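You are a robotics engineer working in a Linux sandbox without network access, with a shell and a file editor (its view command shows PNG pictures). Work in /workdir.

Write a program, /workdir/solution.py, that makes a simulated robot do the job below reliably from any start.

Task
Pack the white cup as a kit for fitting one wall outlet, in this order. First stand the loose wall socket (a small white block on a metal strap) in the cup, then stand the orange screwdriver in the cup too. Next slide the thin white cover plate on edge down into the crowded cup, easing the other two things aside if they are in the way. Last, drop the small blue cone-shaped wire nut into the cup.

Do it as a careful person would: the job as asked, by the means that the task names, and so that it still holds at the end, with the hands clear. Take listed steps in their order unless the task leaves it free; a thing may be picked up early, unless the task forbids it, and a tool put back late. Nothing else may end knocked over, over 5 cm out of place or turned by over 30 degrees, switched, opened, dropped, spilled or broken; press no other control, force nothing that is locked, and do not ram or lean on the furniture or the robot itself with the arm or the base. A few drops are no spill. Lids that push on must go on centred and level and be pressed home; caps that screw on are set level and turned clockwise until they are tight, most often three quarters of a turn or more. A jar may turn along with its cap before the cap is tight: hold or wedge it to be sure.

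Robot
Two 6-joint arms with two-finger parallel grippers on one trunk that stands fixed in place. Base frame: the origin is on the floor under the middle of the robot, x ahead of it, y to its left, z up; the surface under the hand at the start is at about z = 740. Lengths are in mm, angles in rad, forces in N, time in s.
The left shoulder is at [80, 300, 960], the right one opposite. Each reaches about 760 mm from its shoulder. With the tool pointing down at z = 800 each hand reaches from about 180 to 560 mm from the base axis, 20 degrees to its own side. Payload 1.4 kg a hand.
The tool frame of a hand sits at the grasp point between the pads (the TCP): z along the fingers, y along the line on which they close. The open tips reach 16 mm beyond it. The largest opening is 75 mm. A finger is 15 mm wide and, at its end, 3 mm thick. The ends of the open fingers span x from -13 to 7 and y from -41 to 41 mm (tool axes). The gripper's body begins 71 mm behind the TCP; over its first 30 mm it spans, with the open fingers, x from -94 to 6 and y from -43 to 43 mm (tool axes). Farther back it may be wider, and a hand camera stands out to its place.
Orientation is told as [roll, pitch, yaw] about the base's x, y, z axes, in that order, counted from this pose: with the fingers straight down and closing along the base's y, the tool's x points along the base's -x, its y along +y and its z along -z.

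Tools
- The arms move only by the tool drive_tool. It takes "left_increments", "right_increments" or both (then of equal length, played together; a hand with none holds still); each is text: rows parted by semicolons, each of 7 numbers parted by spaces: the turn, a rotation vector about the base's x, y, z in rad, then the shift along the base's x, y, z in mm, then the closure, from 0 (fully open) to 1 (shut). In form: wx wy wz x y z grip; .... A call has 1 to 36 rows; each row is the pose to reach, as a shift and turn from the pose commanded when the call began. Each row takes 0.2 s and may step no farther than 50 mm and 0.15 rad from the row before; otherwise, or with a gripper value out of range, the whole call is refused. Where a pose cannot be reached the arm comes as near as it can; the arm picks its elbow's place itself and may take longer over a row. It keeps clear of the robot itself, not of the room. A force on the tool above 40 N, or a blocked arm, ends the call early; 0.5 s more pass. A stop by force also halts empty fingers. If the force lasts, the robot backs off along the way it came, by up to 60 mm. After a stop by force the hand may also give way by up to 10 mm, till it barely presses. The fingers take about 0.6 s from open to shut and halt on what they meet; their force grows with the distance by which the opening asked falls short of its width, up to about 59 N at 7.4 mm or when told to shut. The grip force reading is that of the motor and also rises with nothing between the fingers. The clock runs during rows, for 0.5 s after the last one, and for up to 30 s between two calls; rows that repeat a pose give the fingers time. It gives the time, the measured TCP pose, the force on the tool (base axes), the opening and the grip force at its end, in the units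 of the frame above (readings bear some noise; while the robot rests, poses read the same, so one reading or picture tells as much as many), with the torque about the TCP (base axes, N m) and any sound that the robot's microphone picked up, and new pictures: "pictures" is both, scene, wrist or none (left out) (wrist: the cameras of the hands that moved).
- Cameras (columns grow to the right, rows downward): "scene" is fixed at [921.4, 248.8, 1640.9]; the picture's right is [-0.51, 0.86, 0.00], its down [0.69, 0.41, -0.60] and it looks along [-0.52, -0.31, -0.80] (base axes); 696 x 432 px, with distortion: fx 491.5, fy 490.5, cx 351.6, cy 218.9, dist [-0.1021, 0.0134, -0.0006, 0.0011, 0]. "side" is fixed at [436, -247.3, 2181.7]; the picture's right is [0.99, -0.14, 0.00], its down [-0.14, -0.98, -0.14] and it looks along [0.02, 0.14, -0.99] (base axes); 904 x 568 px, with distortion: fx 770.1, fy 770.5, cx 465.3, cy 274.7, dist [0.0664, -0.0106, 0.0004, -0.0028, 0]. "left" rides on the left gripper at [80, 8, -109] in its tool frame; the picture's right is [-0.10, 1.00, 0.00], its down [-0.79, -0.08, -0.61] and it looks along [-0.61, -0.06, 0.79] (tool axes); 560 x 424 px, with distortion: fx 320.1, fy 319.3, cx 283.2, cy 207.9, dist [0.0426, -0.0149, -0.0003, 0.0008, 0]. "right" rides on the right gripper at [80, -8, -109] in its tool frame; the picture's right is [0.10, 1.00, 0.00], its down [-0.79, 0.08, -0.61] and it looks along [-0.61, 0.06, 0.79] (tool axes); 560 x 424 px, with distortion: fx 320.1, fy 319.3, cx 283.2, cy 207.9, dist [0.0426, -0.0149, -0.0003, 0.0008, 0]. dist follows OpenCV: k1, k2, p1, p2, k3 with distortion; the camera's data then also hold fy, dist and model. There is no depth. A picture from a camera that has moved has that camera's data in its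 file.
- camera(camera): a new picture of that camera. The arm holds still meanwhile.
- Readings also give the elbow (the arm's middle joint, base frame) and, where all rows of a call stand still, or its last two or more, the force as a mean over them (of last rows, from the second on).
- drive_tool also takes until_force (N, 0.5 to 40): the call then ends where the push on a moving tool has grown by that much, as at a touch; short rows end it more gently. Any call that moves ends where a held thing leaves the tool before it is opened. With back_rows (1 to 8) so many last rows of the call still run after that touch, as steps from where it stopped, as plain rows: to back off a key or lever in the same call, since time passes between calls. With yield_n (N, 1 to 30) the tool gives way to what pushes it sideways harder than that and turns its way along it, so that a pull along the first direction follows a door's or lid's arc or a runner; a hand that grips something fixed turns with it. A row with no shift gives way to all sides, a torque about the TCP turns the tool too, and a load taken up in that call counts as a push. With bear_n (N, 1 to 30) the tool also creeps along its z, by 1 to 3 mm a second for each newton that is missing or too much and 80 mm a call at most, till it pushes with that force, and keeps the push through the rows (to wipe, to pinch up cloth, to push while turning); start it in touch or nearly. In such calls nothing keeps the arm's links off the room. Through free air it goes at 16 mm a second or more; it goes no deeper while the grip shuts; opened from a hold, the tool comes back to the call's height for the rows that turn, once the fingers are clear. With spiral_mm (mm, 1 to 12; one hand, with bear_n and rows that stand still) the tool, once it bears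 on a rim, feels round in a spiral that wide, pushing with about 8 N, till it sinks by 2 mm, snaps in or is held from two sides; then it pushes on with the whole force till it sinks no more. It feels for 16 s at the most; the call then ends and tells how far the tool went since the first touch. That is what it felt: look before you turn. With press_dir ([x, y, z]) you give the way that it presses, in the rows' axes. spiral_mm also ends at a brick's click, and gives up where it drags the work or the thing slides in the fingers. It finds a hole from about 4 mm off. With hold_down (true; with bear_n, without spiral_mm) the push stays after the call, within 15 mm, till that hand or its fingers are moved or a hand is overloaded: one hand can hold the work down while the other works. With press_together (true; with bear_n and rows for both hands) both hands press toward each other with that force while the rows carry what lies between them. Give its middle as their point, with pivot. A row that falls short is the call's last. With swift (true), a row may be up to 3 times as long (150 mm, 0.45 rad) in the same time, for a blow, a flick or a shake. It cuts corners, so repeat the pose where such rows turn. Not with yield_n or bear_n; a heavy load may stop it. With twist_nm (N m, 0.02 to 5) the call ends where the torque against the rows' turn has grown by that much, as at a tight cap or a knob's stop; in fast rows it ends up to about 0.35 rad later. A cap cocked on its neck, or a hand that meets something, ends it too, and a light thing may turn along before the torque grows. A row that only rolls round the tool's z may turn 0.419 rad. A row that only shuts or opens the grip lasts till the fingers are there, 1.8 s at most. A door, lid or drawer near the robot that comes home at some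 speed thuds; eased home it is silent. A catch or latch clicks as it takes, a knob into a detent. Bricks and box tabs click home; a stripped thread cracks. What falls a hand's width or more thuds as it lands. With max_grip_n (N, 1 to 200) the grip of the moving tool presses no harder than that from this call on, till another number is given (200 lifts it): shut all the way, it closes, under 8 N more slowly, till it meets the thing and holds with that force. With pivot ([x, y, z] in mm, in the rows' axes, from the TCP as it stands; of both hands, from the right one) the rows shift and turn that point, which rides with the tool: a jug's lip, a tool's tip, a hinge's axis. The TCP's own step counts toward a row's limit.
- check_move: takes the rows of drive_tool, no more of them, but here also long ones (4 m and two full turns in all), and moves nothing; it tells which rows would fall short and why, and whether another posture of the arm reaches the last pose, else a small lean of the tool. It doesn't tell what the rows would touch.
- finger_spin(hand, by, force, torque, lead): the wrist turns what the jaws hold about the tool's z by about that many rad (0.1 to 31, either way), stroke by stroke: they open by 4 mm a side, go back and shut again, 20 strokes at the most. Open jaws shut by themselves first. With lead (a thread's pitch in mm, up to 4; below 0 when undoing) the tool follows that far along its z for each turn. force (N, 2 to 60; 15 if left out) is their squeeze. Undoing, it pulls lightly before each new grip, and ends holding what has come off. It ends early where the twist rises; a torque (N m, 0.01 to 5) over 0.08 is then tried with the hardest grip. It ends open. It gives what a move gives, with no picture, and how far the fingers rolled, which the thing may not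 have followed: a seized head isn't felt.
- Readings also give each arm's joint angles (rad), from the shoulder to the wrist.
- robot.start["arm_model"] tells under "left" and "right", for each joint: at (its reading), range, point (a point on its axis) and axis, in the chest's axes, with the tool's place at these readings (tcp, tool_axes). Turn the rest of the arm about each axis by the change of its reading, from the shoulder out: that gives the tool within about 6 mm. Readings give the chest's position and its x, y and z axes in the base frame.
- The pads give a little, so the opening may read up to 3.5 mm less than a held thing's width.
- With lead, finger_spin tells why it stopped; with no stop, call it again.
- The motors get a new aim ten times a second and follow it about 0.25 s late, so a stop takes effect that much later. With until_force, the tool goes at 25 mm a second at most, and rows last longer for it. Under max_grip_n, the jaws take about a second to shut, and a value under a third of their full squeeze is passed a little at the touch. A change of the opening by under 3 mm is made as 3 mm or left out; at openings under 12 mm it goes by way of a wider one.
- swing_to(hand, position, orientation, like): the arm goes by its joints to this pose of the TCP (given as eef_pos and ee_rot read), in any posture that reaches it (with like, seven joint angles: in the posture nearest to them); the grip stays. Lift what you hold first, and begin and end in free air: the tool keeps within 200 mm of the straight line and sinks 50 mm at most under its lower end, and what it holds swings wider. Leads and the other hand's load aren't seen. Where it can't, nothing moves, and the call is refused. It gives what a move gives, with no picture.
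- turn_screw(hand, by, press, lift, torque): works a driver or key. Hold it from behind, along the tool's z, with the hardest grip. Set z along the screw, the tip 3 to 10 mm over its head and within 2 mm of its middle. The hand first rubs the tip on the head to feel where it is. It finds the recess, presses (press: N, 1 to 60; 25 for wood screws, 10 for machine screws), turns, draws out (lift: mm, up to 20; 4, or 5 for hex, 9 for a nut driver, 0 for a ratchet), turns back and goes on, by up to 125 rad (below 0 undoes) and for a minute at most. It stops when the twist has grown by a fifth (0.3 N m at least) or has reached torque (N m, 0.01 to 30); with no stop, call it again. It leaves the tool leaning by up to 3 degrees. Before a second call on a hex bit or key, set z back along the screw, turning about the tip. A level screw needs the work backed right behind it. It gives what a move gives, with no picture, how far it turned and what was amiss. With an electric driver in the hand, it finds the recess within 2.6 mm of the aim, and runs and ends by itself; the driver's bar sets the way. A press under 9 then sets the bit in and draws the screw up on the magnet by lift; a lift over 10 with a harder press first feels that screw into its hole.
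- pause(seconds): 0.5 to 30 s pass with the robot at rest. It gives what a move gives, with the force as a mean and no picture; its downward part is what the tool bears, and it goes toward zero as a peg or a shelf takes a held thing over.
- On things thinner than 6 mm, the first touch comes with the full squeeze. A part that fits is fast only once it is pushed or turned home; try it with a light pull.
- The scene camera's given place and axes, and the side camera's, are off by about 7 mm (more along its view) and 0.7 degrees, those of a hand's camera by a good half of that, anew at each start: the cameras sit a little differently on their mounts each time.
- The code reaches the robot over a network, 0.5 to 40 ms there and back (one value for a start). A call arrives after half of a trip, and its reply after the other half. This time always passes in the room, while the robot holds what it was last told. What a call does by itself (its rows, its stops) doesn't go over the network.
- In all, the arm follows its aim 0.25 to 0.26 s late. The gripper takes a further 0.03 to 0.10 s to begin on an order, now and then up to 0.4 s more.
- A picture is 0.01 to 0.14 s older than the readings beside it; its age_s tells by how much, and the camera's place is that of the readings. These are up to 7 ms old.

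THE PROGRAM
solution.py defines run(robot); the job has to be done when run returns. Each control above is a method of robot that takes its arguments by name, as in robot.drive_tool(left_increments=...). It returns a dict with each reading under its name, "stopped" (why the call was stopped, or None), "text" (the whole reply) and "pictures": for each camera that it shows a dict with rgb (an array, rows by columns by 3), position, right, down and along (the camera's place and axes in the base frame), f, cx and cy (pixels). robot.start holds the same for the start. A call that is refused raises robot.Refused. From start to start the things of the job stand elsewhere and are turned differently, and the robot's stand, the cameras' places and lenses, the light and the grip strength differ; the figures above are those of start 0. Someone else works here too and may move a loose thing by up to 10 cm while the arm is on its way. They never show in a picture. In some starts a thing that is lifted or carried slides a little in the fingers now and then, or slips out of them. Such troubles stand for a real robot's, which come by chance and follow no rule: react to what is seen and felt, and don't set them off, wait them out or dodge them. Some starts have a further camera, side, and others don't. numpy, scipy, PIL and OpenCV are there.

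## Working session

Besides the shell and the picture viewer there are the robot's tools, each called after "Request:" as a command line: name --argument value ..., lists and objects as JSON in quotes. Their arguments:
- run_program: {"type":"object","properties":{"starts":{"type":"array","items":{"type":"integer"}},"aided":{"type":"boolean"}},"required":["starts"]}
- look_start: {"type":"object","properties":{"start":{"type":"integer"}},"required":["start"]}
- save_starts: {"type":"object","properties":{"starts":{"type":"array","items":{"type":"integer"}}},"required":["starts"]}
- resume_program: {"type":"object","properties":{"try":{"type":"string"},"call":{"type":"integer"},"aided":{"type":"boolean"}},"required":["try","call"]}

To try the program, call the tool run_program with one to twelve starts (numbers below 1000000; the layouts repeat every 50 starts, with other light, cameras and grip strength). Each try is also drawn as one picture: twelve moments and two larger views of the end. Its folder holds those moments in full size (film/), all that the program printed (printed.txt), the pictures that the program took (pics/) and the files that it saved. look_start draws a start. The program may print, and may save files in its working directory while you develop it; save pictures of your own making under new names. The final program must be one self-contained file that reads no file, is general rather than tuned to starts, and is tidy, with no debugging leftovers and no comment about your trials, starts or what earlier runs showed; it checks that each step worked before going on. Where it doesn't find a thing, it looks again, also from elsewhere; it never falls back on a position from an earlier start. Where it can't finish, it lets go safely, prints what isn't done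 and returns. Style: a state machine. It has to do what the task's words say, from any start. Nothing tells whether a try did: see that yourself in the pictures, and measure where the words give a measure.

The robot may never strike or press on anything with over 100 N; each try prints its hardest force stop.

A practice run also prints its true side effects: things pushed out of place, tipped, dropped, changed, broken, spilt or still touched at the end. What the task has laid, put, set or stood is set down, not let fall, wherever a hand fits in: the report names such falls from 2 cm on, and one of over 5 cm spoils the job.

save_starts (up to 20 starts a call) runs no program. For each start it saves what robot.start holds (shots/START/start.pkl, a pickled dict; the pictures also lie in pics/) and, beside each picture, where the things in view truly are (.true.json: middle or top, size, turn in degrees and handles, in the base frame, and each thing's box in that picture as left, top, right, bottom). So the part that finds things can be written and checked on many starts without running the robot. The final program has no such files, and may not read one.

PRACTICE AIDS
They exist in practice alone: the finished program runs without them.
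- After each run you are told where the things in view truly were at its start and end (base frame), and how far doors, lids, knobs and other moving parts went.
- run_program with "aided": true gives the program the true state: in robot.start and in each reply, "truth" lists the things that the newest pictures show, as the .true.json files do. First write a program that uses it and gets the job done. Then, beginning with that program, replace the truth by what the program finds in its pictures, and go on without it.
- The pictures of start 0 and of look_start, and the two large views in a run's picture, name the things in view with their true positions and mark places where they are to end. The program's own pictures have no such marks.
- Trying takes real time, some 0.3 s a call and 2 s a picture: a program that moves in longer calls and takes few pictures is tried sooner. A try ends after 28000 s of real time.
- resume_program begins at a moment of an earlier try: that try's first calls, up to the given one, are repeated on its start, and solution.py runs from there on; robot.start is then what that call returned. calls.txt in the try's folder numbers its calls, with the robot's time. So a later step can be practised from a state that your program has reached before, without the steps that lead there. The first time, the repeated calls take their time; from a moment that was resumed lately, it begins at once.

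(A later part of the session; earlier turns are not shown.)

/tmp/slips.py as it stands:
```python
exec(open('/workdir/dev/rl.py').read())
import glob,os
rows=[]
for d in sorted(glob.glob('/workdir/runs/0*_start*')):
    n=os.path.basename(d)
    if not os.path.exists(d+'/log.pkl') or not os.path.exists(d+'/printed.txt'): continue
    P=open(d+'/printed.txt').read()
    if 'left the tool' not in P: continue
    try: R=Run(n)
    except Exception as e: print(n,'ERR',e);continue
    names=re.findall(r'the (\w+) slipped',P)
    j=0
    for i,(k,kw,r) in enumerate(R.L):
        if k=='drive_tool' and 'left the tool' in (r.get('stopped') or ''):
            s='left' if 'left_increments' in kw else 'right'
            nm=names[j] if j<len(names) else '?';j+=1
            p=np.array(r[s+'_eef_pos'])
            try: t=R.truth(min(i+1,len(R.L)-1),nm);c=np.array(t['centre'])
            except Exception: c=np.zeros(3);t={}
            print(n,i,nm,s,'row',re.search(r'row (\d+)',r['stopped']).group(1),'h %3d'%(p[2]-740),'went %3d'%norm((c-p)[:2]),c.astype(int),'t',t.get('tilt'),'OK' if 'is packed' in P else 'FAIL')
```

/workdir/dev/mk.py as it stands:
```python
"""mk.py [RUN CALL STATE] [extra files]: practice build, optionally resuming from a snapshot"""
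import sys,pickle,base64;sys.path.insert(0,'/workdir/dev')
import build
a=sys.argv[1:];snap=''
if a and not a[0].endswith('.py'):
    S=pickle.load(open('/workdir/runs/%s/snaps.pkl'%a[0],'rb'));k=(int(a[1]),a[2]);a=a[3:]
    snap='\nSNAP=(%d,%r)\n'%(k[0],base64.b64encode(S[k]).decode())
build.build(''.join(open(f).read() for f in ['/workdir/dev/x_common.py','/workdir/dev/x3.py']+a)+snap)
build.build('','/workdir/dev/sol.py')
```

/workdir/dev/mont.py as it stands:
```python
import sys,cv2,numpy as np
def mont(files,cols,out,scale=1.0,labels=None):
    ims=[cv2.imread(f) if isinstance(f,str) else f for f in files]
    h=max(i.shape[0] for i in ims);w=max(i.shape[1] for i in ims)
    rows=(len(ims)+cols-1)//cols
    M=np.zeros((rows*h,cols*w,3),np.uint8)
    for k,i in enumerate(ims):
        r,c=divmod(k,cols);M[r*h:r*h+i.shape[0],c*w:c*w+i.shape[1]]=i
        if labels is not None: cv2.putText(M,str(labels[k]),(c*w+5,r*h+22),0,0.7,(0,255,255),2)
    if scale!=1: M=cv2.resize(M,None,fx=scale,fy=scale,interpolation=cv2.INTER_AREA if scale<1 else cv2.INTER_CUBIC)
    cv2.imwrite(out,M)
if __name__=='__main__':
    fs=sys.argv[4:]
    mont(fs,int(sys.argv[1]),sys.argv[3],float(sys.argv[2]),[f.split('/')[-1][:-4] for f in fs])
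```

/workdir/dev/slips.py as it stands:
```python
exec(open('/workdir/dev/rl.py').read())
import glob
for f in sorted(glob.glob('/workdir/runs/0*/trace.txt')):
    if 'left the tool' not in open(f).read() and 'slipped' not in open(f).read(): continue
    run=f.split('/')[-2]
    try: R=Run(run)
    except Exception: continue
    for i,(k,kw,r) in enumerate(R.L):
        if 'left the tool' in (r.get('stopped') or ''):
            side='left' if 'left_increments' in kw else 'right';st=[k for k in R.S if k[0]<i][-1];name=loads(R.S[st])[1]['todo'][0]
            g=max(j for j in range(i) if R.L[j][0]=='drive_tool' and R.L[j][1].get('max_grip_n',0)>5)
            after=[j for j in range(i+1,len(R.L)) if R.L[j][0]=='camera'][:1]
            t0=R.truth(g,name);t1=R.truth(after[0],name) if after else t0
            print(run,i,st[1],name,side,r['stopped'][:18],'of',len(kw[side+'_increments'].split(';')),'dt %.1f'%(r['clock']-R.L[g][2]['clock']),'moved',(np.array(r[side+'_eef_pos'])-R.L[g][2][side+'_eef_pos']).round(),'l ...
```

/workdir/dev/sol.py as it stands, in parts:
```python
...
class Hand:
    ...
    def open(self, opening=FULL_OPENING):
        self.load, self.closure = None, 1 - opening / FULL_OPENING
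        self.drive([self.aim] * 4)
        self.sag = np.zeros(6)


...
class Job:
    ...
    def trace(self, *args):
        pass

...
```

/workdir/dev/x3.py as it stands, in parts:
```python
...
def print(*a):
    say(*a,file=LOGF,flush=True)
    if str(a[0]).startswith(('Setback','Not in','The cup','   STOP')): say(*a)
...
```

```bash
cd /workdir; sed -n 40,112p runs/061_start7441/calls.txt | awk '{printf "%s:%s%s  ",$1,$2,($4=="camera"?"C":$4=="swing_to"?"S":"")}END{print ""}'; ls runs/061_start7441/pics | grep png | tr '\n' ' '; echo; echo; sed -n 1,120p runs/061_start7276/calls.txt | awk '{printf "%s:%s%s  ",$1,$2,($4=="camera"?"C":$4=="swing_to"?"S":"")}END{print ""}';ls runs/061_start7276/pics | grep png | tr '\n' ' '; echo; echo;  sed -n 150,215p runs/061_start7055/calls.txt | awk '{printf "%s:%s%s  ",$1,$2,($4=="camera"?"C":$4=="swing_to"?"S":"")}END{print ""}'; ls runs/061_start7055/pics | grep png | head -60| tr '\n' ' '; sed -n 160,213p dev/src/01_geometry.py
```

```text
40:71.2  41:72.0  42:74.2  43:75.3  44:76.8  45:79.5  46:81.2  47:81.2C  48:86.6  49:89.8  50:89.8C  51:92.4  52:92.4C  53:97.3  54:101.8  55:101.8C  56:106.6  57:106.6C  58:108.3  59:108.3C  60:109.9  61:110.6  62:111.3  63:112.1  64:113.2  65:115.7  66:117.6  67:118.9  68:123.2  69:124.0S  70:129.0  71:129.0C  72:133.8  73:133.8C  74:135.4  75:135.4C  76:137.2  77:137.9  78:138.6  79:139.3  80:140.0  81:141.7  82:144.2  83:146.0  84:151.5  85:152.8  86:158.3  87:159.0S  88:163.3  89:163.3C  90:165.4  91:165.4C  92:169.4  93:169.4C  94:170.3C  95:175.5  96:175.5C  97:178.5  98:178.5C  99:185.3  100:185.3C  101:187.4  102:187.4C  103:189.2  104:189.2C  105:192.2  106:195.9  107:195.9C  108:198.3  109:198.3C  110:201.7  111:201.7C  112:202.7C  
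000_left.png 000_right.png 000_scene.png 000_side.png 004_scene.png 005_side.png 008_left.png 010_right.png 014_left.png 017_left.png 019_left.png 037_right.png 059_left.png 063_right.png 066_right.png 070_right.png 072_right.png 075_right.png 089_right.png 092_right.png 094_right.png 111_right.png 113_right.png 115_scene.png 116_side.png 118_left.png 121_left.png 123_left.png 125_left.png 128_left.png 131_right.png 133_right.png 136_scene.png 137_side.png 139_left.png 141_left.png 144_left.png 146_left.png 148_left.png 150_left.png 153_left.png 156_right.png 158_right.png 161_scene.png 162_side.png 164_left.png 166_left.png 170_right.png 172_right.png 175_left.png 178_left.png 180_left.png 183_right.png 185_right.png 188_scene.png 189_side.png 191_left.png 193_left.png 196_left.png 198_left.png 200_left.png 203_right.png 205_right.png 

1:3.8  2:7.3  3:7.4C  4:9.3C  5:16.3  6:16.3C  7:20.2  8:20.2C  9:23.9  10:27.6  11:27.6C  12:30.0  13:30.0C  14:31.9  15:31.9C  16:33.6  17:34.8  18:37.5  19:39.1  20:43.5  21:44.6  22:46.0  23:46.7  24:48.3  25:49.8  26:56.0  27:56.1C  28:57.8  29:57.8C  30:59.5  31:60.6  32:63.6  33:65.1  34:71.7  35:73.1  36:73.8  37:74.6  38:78.0  39:78.1C  40:81.8  41:82.6  42:83.3  43:84.9  44:87.2  45:88.0  46:88.7  47:90.7  48:91.7  49:93.0  50:95.6  51:98.2  52:98.3C  53:103.8  54:107.9  55:107.9C  56:111.8  57:111.8C  58:113.7  59:113.7C  60:115.5  61:116.6  62:119.2  63:120.7  64:127.8  65:135.3  66:136.1  67:136.1C  68:138.9  69:138.9C  70:141.1  71:141.9  72:144.8  73:146.4  74:147.9  75:155.7  76:159.5  77:160.8  78:161.6  79:162.3  80:165.6  81:165.6C  82:169.2  83:170.1  84:170.8  85:172.8  86:175.6  87:176.5  88:178.5  89:179.2  90:180.2  91:181.7  92:184.1  93:188.8  94:188.8C  95:192.0  96:192.0C  97:198.1  98:202.7  99:202.7C  100:204.8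  101:204.8C  102:207.7  103:208.4  104:209.8  105:211.1  106:212.5  107:215.4  108:217.4  109:218.9  110:221.3  111:222.6  112:224.2  113:224.9  114:226.5  115:228.0  116:233.6  117:239.8  118:239.9C  119:241.8  120:241.8C  
000_left.png 000_right.png 000_scene.png 000_side.png 004_scene.png 005_side.png 008_left.png 010_right.png 014_left.png 017_left.png 019_left.png 035_left.png 037_left.png 050_right.png 066_left.png 070_right.png 073_right.png 075_right.png 086_left.png 088_left.png 103_right.png 118_left.png 120_left.png 124_right.png 126_right.png 145_left.png 148_left.png 160_right.png 188_right.png 215_right.png 241_right.png 267_right.png 290_right.png 314_right.png 

150:282.8  151:285.0  152:286.9  153:289.2  154:290.0  155:290.9  156:292.2  157:294.7  158:297.4  159:297.4C  160:299.8  161:299.8C  162:301.6  163:301.6C  164:302.9  165:302.9C  166:304.0  167:304.7  168:305.9  169:309.2  170:311.3  171:315.4  172:316.6  173:318.2  174:321.9  175:322.6S  176:327.1  177:327.1C  178:331.7  179:331.7C  180:331.9C  181:332.4C  182:332.6C  183:337.0  184:337.0C  185:341.6  186:341.6C  187:344.2  188:344.3C  189:348.2  190:351.2  191:351.2C  192:354.2  193:360.3  194:360.3C  195:366.8  196:366.9C  197:367.1C  198:371.4  199:371.5C  200:376.1  201:376.1C  202:378.7  203:378.7C  204:382.7  205:385.7  206:385.7C  207:388.7  208:394.8  209:394.8C  210:401.3  211:401.4C  212:401.7C  213:406.1  214:406.1C  215:410.7  
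000_left.png 000_right.png 000_scene.png 000_side.png 004_scene.png 005_side.png 008_left.png 010_right.png 014_left.png 017_left.png 019_left.png 035_left.png 038_left.png 050_right.png 063_left.png 067_right.png 070_right.png 072_right.png 090_left.png 092_left.png 107_right.png 123_left.png 125_left.png 129_right.png 132_right.png 152_left.png 157_left.png 172_right.png 192_left.png 194_left.png 196_left.png 198_left.png 212_left.png 214_scene.png 215_side.png 216_scene.png 217_side.png 219_left.png 221_left.png 223_left.png 227_right.png 230_left.png 232_scene.png 233_side.png 235_left.png 237_left.png 239_left.png 242_right.png 246_left.png 248_scene.png 249_side.png 251_left.png 253_left.png 255_left.png 258_right.png 262_left.png 264_scene.png 265_side.png 267_left.png 269_left.png 
def forward(side, joints):
    """The tool's pose at these joint angles, with each joint's place and axis."""
    s = SIDES[side]
    points = np.array([[60, 0, 919], [80, 0, 960], [80, 0, 1224], [325, 0, 1284], [399, 0, 1284],
                       [434.3, 0, 1284], [565.3, 0, 1240]]) + [0, 300 * s, 0]
    axes = np.array([[0, 0, -s], [0, 1, 0], [0, 1, 0], [0, 1, 0], [0, 0, -s], [-s, 0, 0]], float)
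    tool = SQUARE_AXES
    for i, change in enumerate(joints - SQUARE_POSTURE):
        rotation = turn(axes[i] * change)
        points[i + 1:] = (points[i + 1:] - points[i]) @ rotation.T + points[i]
        axes[i + 1:] = axes[i + 1:] @ rotation.T
        tool = rotation @ tool
    return Pose(points[6], tool), points[:6], axes


def joint_margin(joints):
    """The joints' least distance from a limit. The straight arm is one too, for it sways there."""
    return min(1 - math.cos(joints[2] - FOREARM_BEND), (joints - JOINT_RANGE[:, 0]).min(),
               (JOINT_RANGE[:, 1] - joints).min())


def inverse(side, pose):
    """Joint angles for a pose, and their margin (below 0: out of reach)."""
    s = SIDES[side]
    wrist = pose @ [-44, 0, -166.3] - shoulder(side)
    azimuth = bearing(wrist)
    local = about_z(-azimuth) @ pose.R
    pitch = math.atan2(-local[2, 2], local[0, 2])
    yaw = math.asin(max(-1.0, min(1.0, local[1, 2])))
    out = math.hypot(wrist[0], wrist[1]) - 20 - 74 * math.cos(pitch)
    up = wrist[2] - 41 + 74 * math.sin(pitch)
    cosine = (out * out + up * up - UPPER_ARM ** 2 - FOREARM ** 2) / (2 * UPPER_ARM * FOREARM)
    elbow = math.acos(max(-1.0, min(1.0, cosine)))
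    lift = math.atan2(up, out) + math.atan2(FOREARM * math.sin(elbow),
                                            UPPER_ARM + FOREARM * math.cos(elbow))
    bend = math.remainder(pitch + lift - elbow - FOREARM_BEND, 2 * math.pi)
    rest = (about_y(pitch) @ about_z(yaw) @ SQUARE_AXES).T @ local
    joints = np.array([-s * azimuth, math.pi / 2 - lift, elbow + FOREARM_BEND, bend,
                       math.pi / 2 - s * yaw, -s * bearing(rest[:, 0])])
    return joints, min(1 - cosine, joint_margin(joints))


def jacobian(tool, points, axes):
    return np.vstack([np.cross(axes, tool.p - points).T, axes.T])


def droop(tool, points, axes):
    """How far each joint gives under the arm's weight, up to a common factor."""
    weights = [((points[1] + points[2]) / 2, 1.2), ((points[2] + points[3]) / 2, 1.0),
               (points[4], 0.45), (points[5], 0.35), (tool @ [-20, 0, -70], 0.7)]
    torques = [sum(np.cross(at - points[j], -UP * mass) for at, mass in weights[j - 1:]) @ axes[j]
               for j in range(1, 6)]
    return np.r_[0, torques] * [0, 1, 1, 4, 4, 4] * 0.00981 * DEG
```

```bash
cd /workdir; p=runs/061_start7441/pics; python3 dev/mont.py 3 0.75 /tmp/a.png $p/066_right.png $p/070_right.png $p/072_right.png $p/075_right.png $p/089_right.png $p/092_right.png $p/094_right.png $p/111_right.png $p/115_scene.png; p=runs/061_start7276/pics; python3 dev/mont.py 3 0.8 /tmp/b.png $p/019_left.png $p/035_left.png $p/037_left.png $p/050_right.png $p/066_left.png $p/118_left.png; ls runs/*/log.pkl | wc -l; timeout 500 python3 dev/slips.py 2>&1 | tail -70
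```

```text
118
026_start26 21 grasp socket left stopped in row 5 ( of 5 dt 2.7 moved [ 1. -0. 60.] land [ 5. -4. -1.] tilt 0
026_start26 51 grasp socket left stopped in row 5 ( of 5 dt 1.4 moved [-4.  2. 56.] land [-3. -1. -1.] tilt 0
026_start26 173 grasp plate left stopped in row 4 ( of 5 dt 1.7 moved [-1.  0. 43.] land [-2.  1.  0.] tilt 0
026_start35 23 grasp socket left stopped in row 5 ( of 5 dt 2.0 moved [ 2. -0. 53.] land [-2.  2. -1.] tilt 0
026_start35 37 grasp socket left stopped in row 5 ( of 5 dt 1.7 moved [ 1. -1. 50.] land [ 1.  2. -1.] tilt 0
026_start35 71 carry socket left stopped in row 13  of 36 dt 5.0 moved [ 12. -43. 129.] land [  22. -162.    3.] tilt 90
027_start11 28 grasp socket left stopped in row 5 ( of 5 dt 2.3 moved [-3. -1. 59.] land [-5. -1. -1.] tilt 0
027_start11 136 grasp plate left stopped in row 5 ( of 5 dt 2.0 moved [-6.  4. 56.] land [-4.  4.  0.] tilt 0
027_start15 25 carry socket left stopped in row 6 ( of 28 dt 3.8 moved [ 61. -58. 101.] land [72. 42. -1.] tilt 0
028_start21 104 grasp plate left stopped in row 5 ( of 5 dt 2.8 moved [ 4. -3. 61.] land [9. 0. 0.] tilt 0
031_start31 71 shift socket left stopped in row 11  of 27 dt 5.0 moved [-21.   3. 164.] land [106.  73.  -1.] tilt 180
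031_start31 107 grasp socket left stopped in row 5 ( of 5 dt 2.3 moved [-5.  1. 54.] land [0. 0. 0.] tilt 180
031_start31 123 grasp socket left stopped in row 5 ( of 5 dt 2.1 moved [-1. -1. 56.] land [0. 0. 0.] tilt 180
Traceback (most recent call last):
  File "/workdir/dev/slips.py", line 10, in <module>
    side='left' if 'left_increments' in kw else 'right';st=[k for k in R.S if k[0]<i][-1];name=loads(R.S[st])[1]['todo'][0]
                                                           ~~~~~~~~~~~~~~~~~~~~~~~~~~^^^^
IndexError: list index out of range
```

View /tmp/a.png

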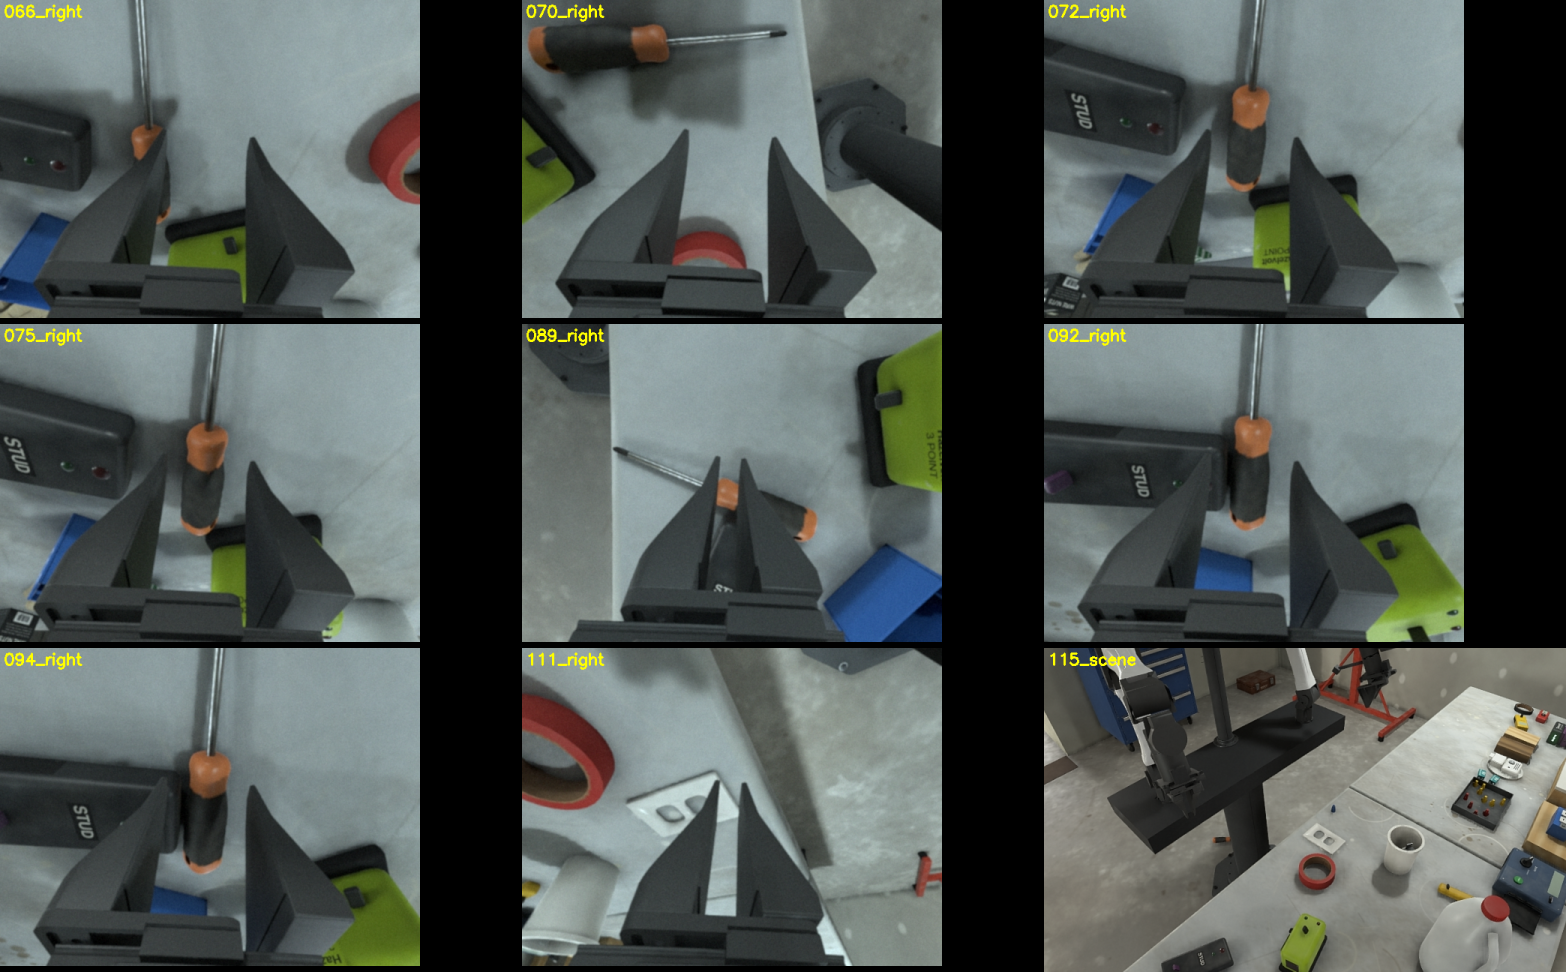

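View /tmp/b.png

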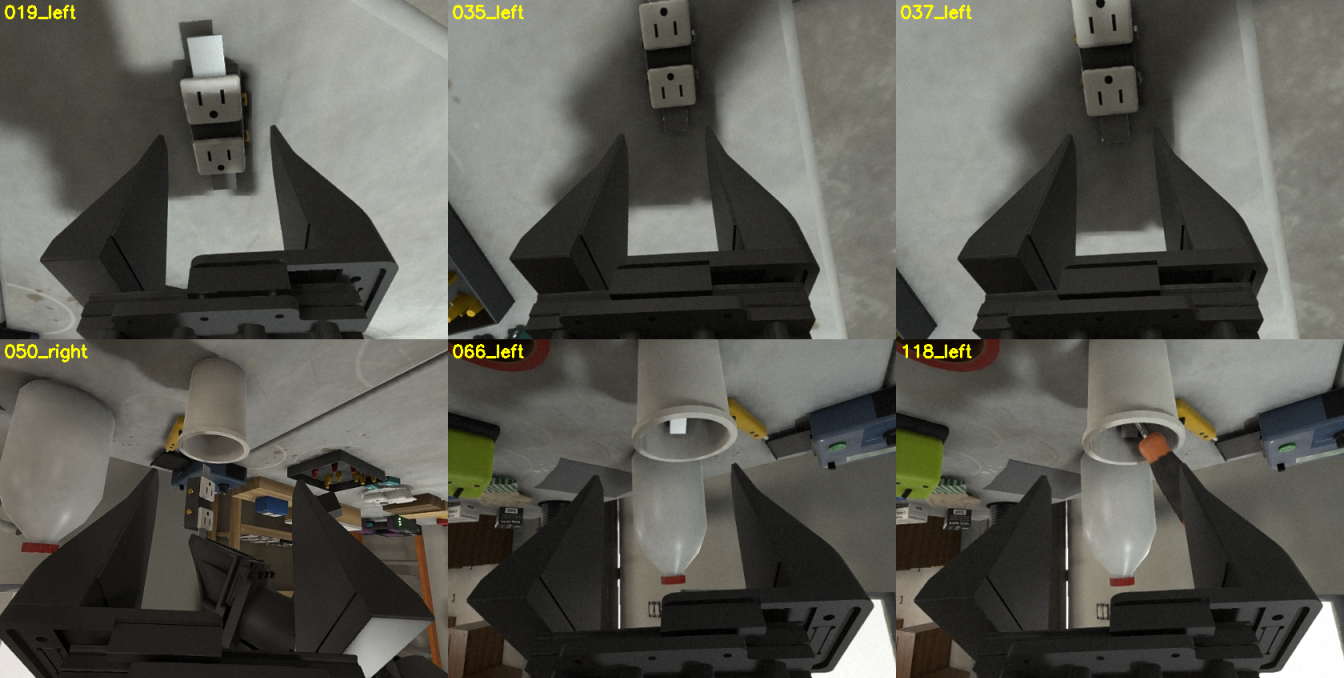

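```bash
cd /workdir; python3 dev/mk.py; cat dev/rl.py; sed -n 1,143p dev/src/01_geometry.py | grep -n "^def \|^class \|^    def \|^[A-Z_]* =" | cut -c1-120; sed -n 143,160p dev/src/01_geometry.py; sed -n 150,225p dev/src/02_shapes.py
```

```text
"""helpers to read practice logs"""
import sys,pickle;sys.path.insert(0,'/workdir/dev')
exec(open('/workdir/dev/sol.py').read());exec(open('/workdir/dev/x_common.py').read())
from mont import mont
def overlay(pic,v,rows,pad=25,size=420,dots=True,box=None):
    px,n=v.edges(rows);a=v.agreement(rows,px,n,v.field(0));sh=v.shows(rows[:,:3])
    h,w=pic['rgb'].shape[:2]
    lo=np.clip(px.min(0)-pad,0,[w-20,h-20]).astype(int);hi=np.clip(px.max(0)+pad,lo+20,[w,h]).astype(int)
    if box: lo,hi=np.array(box[:2]),np.array(box[2:])
    im=(255*(pic['rgb'][lo[1]:hi[1],lo[0]:hi[0],::-1]/255)**.7).astype(np.uint8);k=size/max(im.shape[:2])
    im=cv2.resize(im,None,fx=k,fy=k,interpolation=cv2.INTER_CUBIC)
    for p,s,q in zip((px-lo+.5)*k-.5,a,sh):
        if dots: cv2.circle(im,(int(round(p[0])),int(round(p[1]))),1,(255,0,0) if not q else (0,220,0) if s>.4 else (0,200,255) if s>-.2 else (0,0,255),-1)
    return im
def rdp(r,s):
    a,p,y=r[s+'_ee_rot'];return Pose(r[s+'_eef_pos'],about_z(y)@about_y(p)@about_x(a)@FINGERS_DOWN)
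class Run:
    def __init__(s,name):
        s.name=name;s.L=pickle.load(open('/workdir/runs/%s/log.pkl'%name,'rb'));s.S=pickle.load(open('/workdir/runs/%s/snaps.pkl'%name,'rb'));s.T=open('/workdir/runs/%s/trace.txt'%name).read().split('\n')
    def state(s,i):
        k=[k for k in s.S if k[0]<=i][-1];return loads(s.S[k])
    def hand(s,side,i):
        _,J,H,*_=s.state(i);h=Hand.__new__(Hand);h.__dict__.update(H[side]);h.bench=J['bench'];h.J=J
        for k,kw,r in s.L[:i+1]:
            if k=='drive_tool': h.take_readings(r)
            if k=='camera' and kw['camera']==side: h.picture=r['pictures'][side];h.read=camera_pose(h.picture)@h.given_mount.inverse()
        return h
    def truth(s,i,name):
        for k,kw,r in s.L[i::-1]:
            for t in r.get('truth') or []:
                c=t.get('centre',t.get('top'))
                if TN.get(t['name'])==name and not(name=='nut' and 753.5<c[2]<757 and c[0]>590 and c[1]>240): return t
    def calls(s,tag):
        return [int(l.split()[0][1:]) for l in s.T if l.strip().startswith('#') and l.split()[1]==tag]
    def name_at(s,i): return s.state(i)[1]['todo'][0]
18:TABLE = 740.0
19:RIM = TABLE + 110.0
20:FLOOR = TABLE + 4.0
21:UP = np.array([0.0, 0.0, 1.0])
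22:DEG = math.pi / 180
23:SIDES = {'left': 1, 'right': -1}
26:class Trouble(Exception):
31:class Unreachable(Trouble):
35:class Blocked(Trouble):
40:class Missing(Trouble):
47:def turn(vector):
51:def turn_vector(rotation):
55:def about_x(angle):
59:def about_y(angle):
63:def about_z(angle):
67:def norm(vector):
71:def heading(angle):
75:def bearing(vector):
79:def lattice(xs, ys, zs):
83:def skew(v):
87:class Pose:
90:    def __init__(self, p=(0, 0, 0), R=np.eye(3)):
94:    def __matmul__(self, other):
99:    def __add__(self, shift):
102:    def __sub__(self, shift):
105:    def inverse(self):
108:    def twisted(self, twist):
111:    def twist_to(self, other):
114:    def turned_about(self, point, rotation):
118:def line(start, end, step, angle):
125:def carry_twist(origin, point):
132:HALF_TURN = Pose(R=about_z(math.pi))
133:FINGERS_DOWN = np.diag([-1.0, 1.0, -1.0])
136:def tool_axes(yaw, pitch=0.0):
143:JOINT_RANGE = np.array([[-2.583, 3.019], [-1.536, 2.059], [0.035, 3.054],
JOINT_RANGE = np.array([[-2.583, 3.019], [-1.536, 2.059], [0.035, 3.054],
                        [-1.536, 1.536], [0.035, 3.107], [-2.059, 2.059]])
UPPER_ARM = 264.0
FOREARM = math.hypot(245, 60)
FOREARM_BEND = math.atan2(60, 245)
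SQUARE_POSTURE = np.array([0, 0, math.pi / 2, 0, math.pi / 2, 0])
SQUARE_AXES = np.array([[0.0, 0, 1], [0, 1, 0], [-1, 0, 0]])


def shoulder(side):
    return np.array([60.0, 300.0 * SIDES[side], 919.0])


def outward(side, point):
    """The heading from an arm's first joint to a point."""
    return bearing(point - shoulder(side))


    """Convex parts that together cover what a hand's camera sees of its own gripper."""
    finger = np.array([[8, 1.6, 14], [8, 6, -14], [8, 25, -56], [8, 25, -70], [-60, 0, -50],
                       [-4, -0.6, 13], [7, -0.2, 14]])
    rail = np.array([[x, y, z] for x, z in ((8, -62), (-50, -56), (8, -100)) for y in (-60, 60)])
    return [rail] + [finger * [1, s, 1] + [0, s * opening / 2, 0] for s in (1, -1)]


class Shape:
    """What is known of a thing: its outline, how it rests, and how much room it takes."""

    def __init__(self, outline, height, half, proof, pattern=None, repeat=None):
        self.outline = outline      # as seen from a point in the thing's own axes
        self.height = height        # of its origin when it rests on the table
        self.half = np.array(half)  # half its length and width, and its top over the table
        self.proof = proof          # the least score of a sighting that is believed
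        self.pattern = pattern      # the level part of the outline, to search by
        self.repeat = repeat        # the turn after which it looks the same


SHAPES = {
    'cup': Shape(cup_outline, RIM, (49, 49, 122), 0.45, CUP_RIM, 1e-3),
    'socket': Shape(socket_outline, TABLE + 12.3, (52, 19, 25), 0.58, SOCKET_FACES, math.pi),
    'plate': Shape(plate_outline, TABLE + 3, (57, 35, 6), 0.56, PLATE_EDGES, math.pi),
    'screwdriver': Shape(driver_outline, TABLE + 15, (102, 17, 32), 0.55, repeat=2 * math.pi),
    'nut': Shape(None, TABLE + 11, (12, 12, 25), 0.4),
    'socket on its side': Shape(rolled_socket_outline(-math.pi / 2), TABLE + 16.5, (52, 13, 33),
                                0.58, repeat=2 * math.pi),
    'socket face down': Shape(rolled_socket_outline(math.pi), TABLE + 12.3, (52, 17, 25),
                              0.58, repeat=math.pi),
    'nut on its side': Shape(None, TABLE + 6, (13, 9, 16), 0.4, repeat=math.pi),
}
# The forms in which each thing may rest on the table: as it is at first, or after a fall.
FORMS = {'cup': ['cup'], 'socket': ['socket', 'socket on its side', 'socket face down'],
         'screwdriver': ['screwdriver'], 'plate': ['plate'], 'nut': ['nut', 'nut on its side']}

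# The cup's axes: x away from the left shoulder, z up from its floor.
FOOT = {'socket': [52, 0, 7.2], 'screwdriver': [102, 0, 0], 'plate': [57, 0, 0], 'nut': [0, 0, 0]}
STANDING = np.array([[0.0, 0, -1], [0, -1, 0], [-1, 0, 0]])


def stood(name, foot, lean=(0, 0)):
    """A thing with its foot on a place in the cup, leaning toward x and y by so many degrees."""
    axes = turn(np.array([-lean[1], lean[0], 0]) * DEG) @ STANDING
    return Pose(foot, axes) @ Pose(FOOT[name]).inverse()


def stances(name):
    """The ways in which a thing may have come to rest in the cup."""
    if name == 'socket':
        yaws = range(-30, 31, 10)
        poses = [stood(name, (17 - 1.3 * lean, 0, 0), (lean, 0)) for lean in range(2, 43, 5)]
    elif name == 'screwdriver':
        yaws = range(0, 360, 8)
        poses = [stood(name, (28 - 2.05 * lean, 0, 0), (lean, 0)) for lean in (12, 20, 28)]
    else:
        yaws = range(-40, 41, 8)
        poses = [stood(name, (-4, 0, 0), (lean, 0)) for lean in range(-8, 11, 2)]
    return [Pose(R=about_z(yaw * DEG)) @ pose for yaw in yaws for pose in poses]


class Clutter:
    """A thing to keep off: its colour, the corners of what has that colour, and its bulk."""

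    def __init__(self, colour, corners, yaws, bulk):
        self.colour, self.corners, self.yaws = colour, corners, yaws
        self.bulk = bulk            # parts, as half length, half width, border and height


CLUTTER = {
    'laser level': Clutter('green', np.vstack([lattice((-51, 51), (-29, 29), (12,)),
                                               lattice((-45, 45), (-24, 24), (93,))]),
                           np.arange(0, 180, 45) * DEG,
                           [(47, 24, 6, 96), (30, 30, 9, 60), (54, 29, 6, 14), (8, 0, 14, 108)]),
    'tape': Clutter('red', np.vstack([arc(UP * z, 50, 0, 2 * math.pi, 16, 0)[:, :3]
                                      for z in (0, 30)]), (0,), [(0, 0, 51, 31)]),
}
```

Request:
run_program --starts '[7276,7441,7055]' --aided true

```text
start 7276: the program ran to its end; ended at 357 s after 197 calls; force stops 0; side effects: none; picture: runs/062_start7276/film.png
truly, at the start (base frame, mm): unfitted wall receptacle middle [450.0, 314.0, 752.0], turned 120.0 degrees; cross screwdriver middle [421.0, -300.0, 755.0], turned -138.0 degrees; outlet cover plate middle [419.0, -84.0, 743.0], turned 177.0 degrees; wire nut middle [428.0, 121.0, 752.0], turned -19.0 degrees; pendulum lock middle [589.0, -390.0, 787.0], turned to -0.0 degrees (shut 0.0, open 44.0); laser level switch middle [624.0, -389.0, 841.0], turned to -0.0 degrees (shut 0.0, open 44.0); flagging tape middle [544.0, -140.0, 755.0], turned -90.0 degrees; laser level middle [630.0, -400.0, 787.0], turned -75.0 degrees; stud finder middle [470.0, -580.0, 756.0], turned 70.0 degrees; stud finder switch middle [455.0, -620.0, 778.0], turned to -0.0 degrees (shut 0.0, open 44.0); wire nut middle [704.0, 374.0, 755.0], turned -97.0 degrees;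 wire nut middle [732.0, 342.0, 755.0], turned -87.0 degrees; wire nut middle [704.0, 469.0, 755.0], turned -180.0 degrees; electrical box middle [630.0, -580.0, 775.0], turned -40.0 degrees; wire nut middle [732.0, 438.0, 755.0], turned -175.0 degrees; wire nut middle [760.0, 311.0, 755.0], turned -171.0 degrees
truly, at the end (base frame, mm): unfitted wall receptacle middle [693.0, -52.0, 796.0], turned -120.0 degrees; wash cup top [677.0, -39.0, 744.0], turned 163.0 degrees; cross screwdriver middle [693.0, -30.0, 833.0], turned -119.0 degrees; outlet cover plate middle [666.0, -33.0, 801.0], turned -119.0 degrees; pendulum lock middle [589.0, -390.0, 787.0], turned to -0.0 degrees (shut 0.0, open 44.0); laser level switch middle [624.0, -389.0, 841.0], turned to -0.0 degrees (shut 0.0, open 44.0); stud finder middle [470.0, -580.0, 756.0], turned 70.0 degrees; stud finder switch middle [455.0, -620.0, 778.0], turned to -0.0 degrees (shut 0.0, open 44.0); laser level middle [630.0, -400.0, 787.0], turned -75.0 degrees; flagging tape middle [544.0, -140.0, 755.0], turned -90.0 degrees
truly, parts that move: pendulum lock turns from 0 (shut) to 44 (open) degrees: -0 at the start, -0 to -0 on the way, -0 at the end; laser level switch turns from 0 (shut) to 44 (open) degrees: -0 at the start, -0 to -0 on the way, -0 at the end; stud finder switch turns from 0 (shut) to 44 (open) degrees: -0 at the start, -0 to -0 on the way, -0 at the end; voltage pen switch turns from 0 (shut) to 44 (open) degrees: -0 at the start, -0 to -0 on the way, -0 at the end; print button slides from 0 (shut) to 3 (open) mm: -0 at the start, -0 to -0 on the way, -0 at the end; label dial turns from 0 (shut) to 120 (open) degrees: 0 at the start, 0 to 0 on the way, 0 at the end; label printer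 switch turns from 0 (shut) to 44 (open) degrees: 0 at the start, 0 to 0 on the way, 0 at the end
The cup is packed.

start 7441: the program ran to its end; ended at 768 s after 342 calls; force stops 0; side effects: none; picture: runs/062_start7441/film.png
truly, at the start (base frame, mm): unfitted wall receptacle middle [485.0, 338.0, 752.0], turned 19.0 degrees; wash cup top [657.0, 25.0, 744.0], turned 162.0 degrees; cross screwdriver middle [442.0, -347.0, 755.0], turned 171.0 degrees; outlet cover plate middle [444.0, -45.0, 743.0], turned 90.0 degrees; wire nut middle [391.0, 70.0, 752.0], turned -86.0 degrees; pendulum lock middle [589.0, -340.0, 787.0], turned to -0.0 degrees (shut 0.0, open 44.0); flagging tape middle [510.0, -158.0, 755.0], turned -90.0 degrees; laser level switch middle [624.0, -339.0, 841.0], turned to -0.0 degrees (shut 0.0, open 44.0); laser level middle [630.0, -350.0, 787.0], turned -75.0 degrees; stud finder middle [470.0, -530.0, 756.0], turned 70.0 degrees; stud finder switch middle [455.0, -570.0, 778.0], turned to -0.0 degrees (shut 0.0, open 44.0); electrical box middle [630.0, -530.0, 775.0], turned -40.0 degrees; wire nut middle [704.0, 424.0, 755.0], turned -97.0 degrees; wire nut middle [732.0, 392.0, 755.0], turned -87.0 degrees; brush cup middle [657.0, 25.0, 795.0], turned 162.0 degrees; wire nut middle [760.0, 361.0, 755.0], turned -171.0 degrees
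truly, at the end (base frame, mm): unfitted wall receptacle middle [678.0, 12.0, 795.0], turned -120.0 degrees; wash cup top [660.0, 23.0, 744.0], turned 161.0 degrees; cross screwdriver middle [394.0, -290.0, 752.0], turned 77.0 degrees; outlet cover plate middle [444.0, -45.0, 743.0], turned 90.0 degrees; wire nut middle [391.0, 70.0, 752.0], turned -86.0 degrees; stud finder switch middle [455.0, -570.0, 778.0], turned to -0.0 degrees (shut 0.0, open 44.0); stud finder middle [470.0, -530.0, 756.0], turned 70.0 degrees; pendulum lock middle [589.0, -340.0, 787.0], turned to -0.0 degrees (shut 0.0, open 44.0); laser level switch middle [624.0, -339.0, 841.0], turned to -0.0 degrees (shut 0.0, open 44.0); flagging tape middle [510.0, -158.0, 755.0], turned -90.0 degrees; laser level middle [630.0, -350.0, 787.0], turned -75.0 degrees; electrical box middle [630.0, -530.0, 775.0], turned -40.0 degrees
truly, parts that move: pendulum lock turns from 0 (shut) to 44 (open) degrees: -0 at the start, -0 to -0 on the way, -0 at the end; laser level switch turns from 0 (shut) to 44 (open) degrees: -0 at the start, -0 to -0 on the way, -0 at the end; stud finder switch turns from 0 (shut) to 44 (open) degrees: -0 at the start, -0 to -0 on the way, -0 at the end; voltage pen switch turns from 0 (shut) to 44 (open) degrees: -0 at the start, -0 to -0 on the way, -0 at the end; print button slides from 0 (shut) to 3 (open) mm: -0 at the start, -0 to -0 on the way, -0 at the end; label dial turns from 0 (shut) to 120 (open) degrees: 0 at the start, 0 to 0 on the way, 0 at the end
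   STOP 50 stopped in row 5 (right hand): the held thing left the tool; the commanded pose is now the measured one
Setback: the screwdriver slipped out of the right hand
   STOP 64 stopped in row 5 (right hand): the held thing left the tool; the commanded pose is now the measured one
Setback: the screwdriver slipped out of the right hand
Setback: the left hand missed the screwdriver
Setback: the left hand missed the screwdriver
Setback: the left hand missed the screwdriver
Setback: the left hand missed the screwdriver
Setback: the left hand missed the screwdriver
Setback: the left arm fell short of a pose
Setback: the left arm fell short of a pose
Setback: the left arm fell short of a pose
Setback: the left arm fell short of a pose
Setback: the left hand missed the screwdriver
Setback: the left hand missed the screwdriver
Setback: the left hand missed the screwdriver
Setback: the left hand missed the screwdriver
Setback: the left hand missed the screwdriver
Setback: the left hand missed the screwdriver
Setback: the left hand missed the screwdriver
Setback: the left hand missed the screwdriver

start 7055: the program ran to its end; ended at 588 s after 311 calls; force stops 0; side effects: wash cup was pushed out of place; picture: runs/062_start7055/film.png
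truly, at the start (base frame, mm): unfitted wall receptacle middle [514.0, 179.0, 752.0], turned -67.0 degrees; wash cup top [580.0, 70.0, 744.0], turned -165.0 degrees; cross screwdriver middle [448.0, -369.0, 755.0], turned 77.0 degrees; outlet cover plate middle [366.0, 3.0, 743.0], turned -63.0 degrees; wire nut middle [457.0, 17.0, 752.0], turned 71.0 degrees; flagging tape middle [460.0, -190.0, 755.0], turned -90.0 degrees; pendulum lock middle [539.0, -390.0, 787.0], turned to -0.0 degrees (shut 0.0, open 44.0); laser level switch middle [574.0, -389.0, 841.0], turned to -0.0 degrees (shut 0.0, open 44.0); laser level middle [580.0, -400.0, 787.0], turned -75.0 degrees; wire nut middle [654.0, 374.0, 755.0], turned -97.0 degrees; brush cup middle [580.0, 70.0, 795.0], turned -165.0 degrees; stud finder middle [420.0, -580.0, 756.0], turned 70.0 degrees; wire nut middle [682.0, 342.0, 755.0], turned -87.0 degrees; wire nut middle [654.0, 469.0, 755.0], turned -180.0 degrees; stud finder switch middle [405.0, -620.0, 778.0], turned to -0.0 degrees (shut 0.0, open 44.0); wire nut middle [710.0, 311.0, 755.0], turned -171.0 degrees
truly, at the end (base frame, mm): unfitted wall receptacle middle [560.0, 59.0, 781.0], turned 144.0 degrees; cross screwdriver middle [578.0, 70.0, 834.0], turned 179.0 degrees; outlet cover plate middle [343.0, 360.0, 743.0], turned -10.0 degrees; wire nut middle [457.0, 17.0, 752.0], turned 71.0 degrees; laser level switch middle [574.0, -389.0, 841.0], turned to -0.0 degrees (shut 0.0, open 44.0); pendulum lock middle [539.0, -390.0, 787.0], turned to -0.0 degrees (shut 0.0, open 44.0); flagging tape middle [460.0, -190.0, 755.0], turned -90.0 degrees; stud finder middle [420.0, -580.0, 756.0], turned 70.0 degrees; laser level middle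 [580.0, -400.0, 787.0], turned -75.0 degrees; stud finder switch middle [405.0, -620.0, 778.0], turned to -0.0 degrees (shut 0.0, open 44.0); electrical box middle [580.0, -580.0, 775.0], turned -40.0 degrees; wire nut middle [654.0, 374.0, 755.0], turned -97.0 degrees; wire nut middle [654.0, 469.0, 755.0], turned -180.0 degrees
truly, parts that move: pendulum lock turns from 0 (shut) to 44 (open) degrees: -0 at the start, -0 to -0 on the way, -0 at the end; laser level switch turns from 0 (shut) to 44 (open) degrees: -0 at the start, -0 to -0 on the way, -0 at the end; stud finder switch turns from 0 (shut) to 44 (open) degrees: -0 at the start, -0 to -0 on the way, -0 at the end; voltage pen switch turns from 0 (shut) to 44 (open) degrees: -0 at the start, -0 to -0 on the way, -0 at the end; print button slides from 0 (shut) to 3 (open) mm: -0 at the start, -0 to -0 on the way, -0 at the end; label dial turns from 0 (shut) to 120 (open) degrees: 0 at the start, 0 to 0 on the way, 0 at the end
   STOP 42 stopped in row 5 (left hand): the held thing left the tool; the commanded pose is now the measured one
Setback: the socket slipped out of the left hand
   STOP 56 stopped in row 5 (left hand): the held thing left the tool; the commanded pose is now the measured one
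Setback: the socket slipped out of the left hand
   STOP 78 stopped in row 5 (left hand): the held thing left the tool; the commanded pose is now the measured one
Setback: the socket slipped out of the left hand
Setback: something was in the way of the plate
Setback: something was in the way of the plate
Setback: something was in the way of the plate
Setback: something was in the way of the plate
Setback: something was in the way of the plate
Setback: something was in the way of the plate
```

```bash
cd /workdir; grep -v " see " runs/062_start7055/trace.txt | sed -n 28,90p | cut -c1-200; echo; python3 - <<'E'
import re
t=open('/workdir/runs/062_start7055/trace.txt').read()
print([l for l in t.split('\n') if 'stand_socket' in l])
E
echo ======; grep -v " see " runs/062_start7441/trace.txt | sed -n 28,75p | cut -c1-220
```

```text
      #55 gripped 17.3 26.7
   STOP 56 stopped in row 5 (left hand): the held thing left the tool; the commanded pose is now the measured one
Setback: the socket slipped out of the left hand
 56    94s recover socket
 59   101s locate socket
 61   105s choose socket
      #61 choose 1.38 ('left', array([-53.,   0.,  14.]), 62) None
 61   105s approach socket
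 63   111s grasp socket
      #67 at grasp off [-0.6  1.4 -0.3] z -0.0 [-5.5, -1.2, 3.0]
      #68 gripped 17.3 26.3
 69   121s carry socket
 72   128s align socket
      #74 watch 0.57/0.90 [ 1.8 -0.7 -4.7] [-0.1 -0.5  4.1] mid [ 13.3   0.6 181.7] lean -0.5 cup err [5.6 2.4]  | soc [ 11  -2 183] t91
      #77 hover foot [  3   0 128] mid [ 10   0 180] cup err [5.6 2.4]  | soc [  6  -2 175] t88
 77   139s stand_socket socket
   STOP 78 stopped in row 5 (left hand): the held thing left the tool; the commanded pose is now the measured one
Setback: the socket slipped out of the left hand
 78   140s recover socket
 81   146s inspect socket
      #83 inspect 0.42/0.21 mid [11.  5. 40.] lean [30. -2.] cup err [5.8 1.8]  | soc [ 1 -5 36] t50
 83   150s locate screwdriver
 86   157s choose screwdriver
      #86 choose 1.27 ('right', array([-7.,  0.,  4.]), 90) None
 86   157s approach screwdriver
 88   161s grasp screwdriver
      #100 at grasp off [ 1.8  2.7 -4.4] z 4.5 [-0.8, 0.5, 4.7]
      #101 gripped 26.3 41.8
102   175s hand_over screwdriver
      #107 meet 0.47/0.86 [-8.5 -5.8 14.4] [-0.2 -2.2  0.8] est c [21.7 -4.1 94.7] slant 73.5 TRUE c [28.1 -6.2 84.2] slant 72.8
      #110 meet 0.56/0.78 [ 1.4  1.9 -4.2] [-0.2  1.3  0.5] est c [56.1  1.4 40.2] slant 77.4 TRUE c [60.6 -2.7 33.7] slant 75.3
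      #114 gripped 30.2 42.1
117   212s carry screwdriver
120   218s align screwdriver
      #122 watch 0.76/0.55 [-5.7  0.8 -4.2] [ 0.  2. -0.] mid [-23.2   1.7 230.4] lean 2.0 cup err [6.2 2.1]  | scr [-22  -3 226] t88 h[-24  -2 283] b159
      #127 hover foot [-18  -1 127] mid [-18  -1 229] cup err [6.2 2.1]  | scr [-17  -3 225] t86 h[-21  -2 282] b159 | soc [ 1 -5 36] t50
127   230s stand_screwdriver screwdriver
      #129 h14 foot [ -8 -23  13] mid [  4  16 107] cup err [-3.3  1.2]  | scr [ -4   9 104] t89 h[ -2  32 156] b85 | soc [ 3 -4 36] t49
      #130 h-1 foot [ -7 -29   3] mid [ 6 16 93] cup err [-7.9  9. ]  | scr [-6 17 91] t89 h[ -3  42 142] b83 | soc [ 3 -4 36] t49
      #131 down foot [ -6 -30   3] mid [ 7 14 94] cup err [-7.9  9. ]  | scr [-6 17 91] t89 h[ -3  42 142] b83 | soc [ 3 -4 36] t49
134   242s inspect screwdriver
      #136 inspect 0.84/0.47 mid [-1. 20. 91.] lean [ 7. 26.] cup err [5.8 2.6]  | scr [-7 18 91] t89 h[ -4  43 141] b83 | soc [ 3 -4 36] t49
136   246s locate plate
138   249s choose plate
      #138 choose 0.98 ('right', array([-0.,  0., 13.]), 90) [372.6  40.  743. ]
138   249s approach plate
141   260s grasp plate
      #154 at grasp off [-6.2 -2.5 -1.8] z 2.1 [5.9, 6.2, -1.2]
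      #155 at grasp off [-5.4 -2.6 -1.1] z 1.1 [0.5, 2.2, 2.6]
      #156 gripped 69.1 31.8
157   280s shift plate
      #165 shifted off [-23.1  -7.3  -6.3] z 6.6 [-3.0, -4.1, -0.8]
167   292s choose plate
      #167 choose 1.38 ('left', array([-55.,   0.,  17.]), 66) None
167   292s approach plate
170   304s choose plate
      #170 choose 1.38 ('left', array([-55.,   0.,  17.]), 66) None
170   304s approach plate
172   306s grasp plate
      #179 at grasp off [-1.4  4.8 -0.9] z 1.0 [-4.5, 7.5, 3.2]
      #180 at grasp off [-1.3  6.5 -0.2] z -0.5 [-4.0, 4.7, 2.2]
      #181 gripped 68.8 25.9
182   321s carry plate

[' 77   139s stand_socket socket']
======
   STOP 50 stopped in row 5 (right hand): the held thing left the tool; the commanded pose is now the measured one
Setback: the screwdriver slipped out of the right hand
 50    93s recover screwdriver
 53   100s locate screwdriver
 55   105s choose screwdriver
      #55 choose 1.30 ('right', array([-7.,  0.,  4.]), 90) None
 55   105s approach screwdriver
 57   109s grasp screwdriver
      #62 at grasp off [ 0.2 -0.4 -1.2] z 1.3 [1.6, 0.4, 2.5]
      #63 gripped 26.2 41.3
   STOP 64 stopped in row 5 (right hand): the held thing left the tool; the commanded pose is now the measured one
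Setback: the screwdriver slipped out of the right hand
 64   119s recover screwdriver
 67   126s locate screwdriver
 69   128s choose screwdriver
      #69 choose 1.30 ('right', array([-7.,  0.,  4.]), 90) None
 69   128s approach screwdriver
 71   132s grasp screwdriver
      #76 at grasp off [-0.5 -1.2 -7.3] z 7.3 [-2.8, 0.9, 6.2]
      #77 gripped 26.0 41.3
 78   141s hand_over screwdriver
      #85 meet 0.42/0.83 [-2.7  0.6 12.5] [0.2 1.4 0.4] est c [31.4 -0.7 90.5] slant 81.2 TRUE c [ 41.3 -12.1  87.1] slant 81.4
      #91 meet 0.55/0.81 [-9.  -3.  19.4] [-0.  -8.7 -0.1] est c [46.3 -6.  64.1] slant 71.4 TRUE c [ 65.2 -14.4  41.6] slant 80.2
      #97 gripped 27.0 43.0
Setback: the left hand missed the screwdriver
 99   176s recover screwdriver
103   193s hand_over screwdriver
      #108 meet 0.42/0.83 [-3.8 -0.4 15.6] [0.1 0.1 0.2] est c [30.7 -2.5 93.1] slant 80.0 TRUE c [ 41.2 -12.1  87.2] slant 80.8
      #111 meet 0.53/0.81 [-8.5 -1.3 17.6] [-0.1 -7.5  0.3] est c [45.6 -1.  61.7] slant 72.4 TRUE c [64.6 -9.4 38.3] slant 80.6
      #117 gripped 26.8 41.8
Setback: the left hand missed the screwdriver
119   224s recover screwdriver
123   241s hand_over screwdriver
      #128 meet 0.43/0.83 [-2.9 -1.7 16.4] [ 0.1 -0.9  0.6] est c [29.  -3.2 92.6] slant 78.9 TRUE c [ 38.9 -11.4  86.6] slant 79.7
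      #132 meet 0.56/0.81 [-8.  -0.2 14.9] [-0.1 -7.   0.3] est c [47.2 -1.9 58.8] slant 72.9 TRUE c [ 64.9 -10.1  37.6] slant 80.7
      #138 gripped 26.8 42.9
Setback: the left hand missed the screwdriver
140   272s recover screwdriver
144   289s hand_over screwdriver
      #150 meet 0.42/0.83 [-4.  -0.1 14.9] [ 0.2 -0.5  0.7] est c [29.  -0.4 93.9] slant 79.3 TRUE c [ 39.9 -10.7  88.9] slant 79.7
      #154 meet 0.55/0.81 [-7.9 -1.9 17.9] [-0.  -8.4  0. ] est c [45.6 -2.7 62.4] slant 71.4 TRUE c [ 64.2 -11.2  39.5] slant 80.1
      #160 gripped 26.8 42.2
Setback: the left hand missed the screwdriver
162   322s recover screwdriver
166   339s hand_over screwdriver
      #174 meet 0.45/0.83 [-9.4 -2.  26.6] [ 0.1 -2.   0.6] est c [ 25.2  -5.9 106. ] slant 78.0 TRUE c [ 40.5 -14.2  89.1] slant 80.0
      #177 meet 0.55/0.81 [-5.1 -0.8  9.6] [  0.3 -10.1  -0.3] est c [49.5 -0.4 54.6] slant 69.9 TRUE c [69.3 -8.  27.6] slant 81.8
      #183 gripped 27.0 42.2
```

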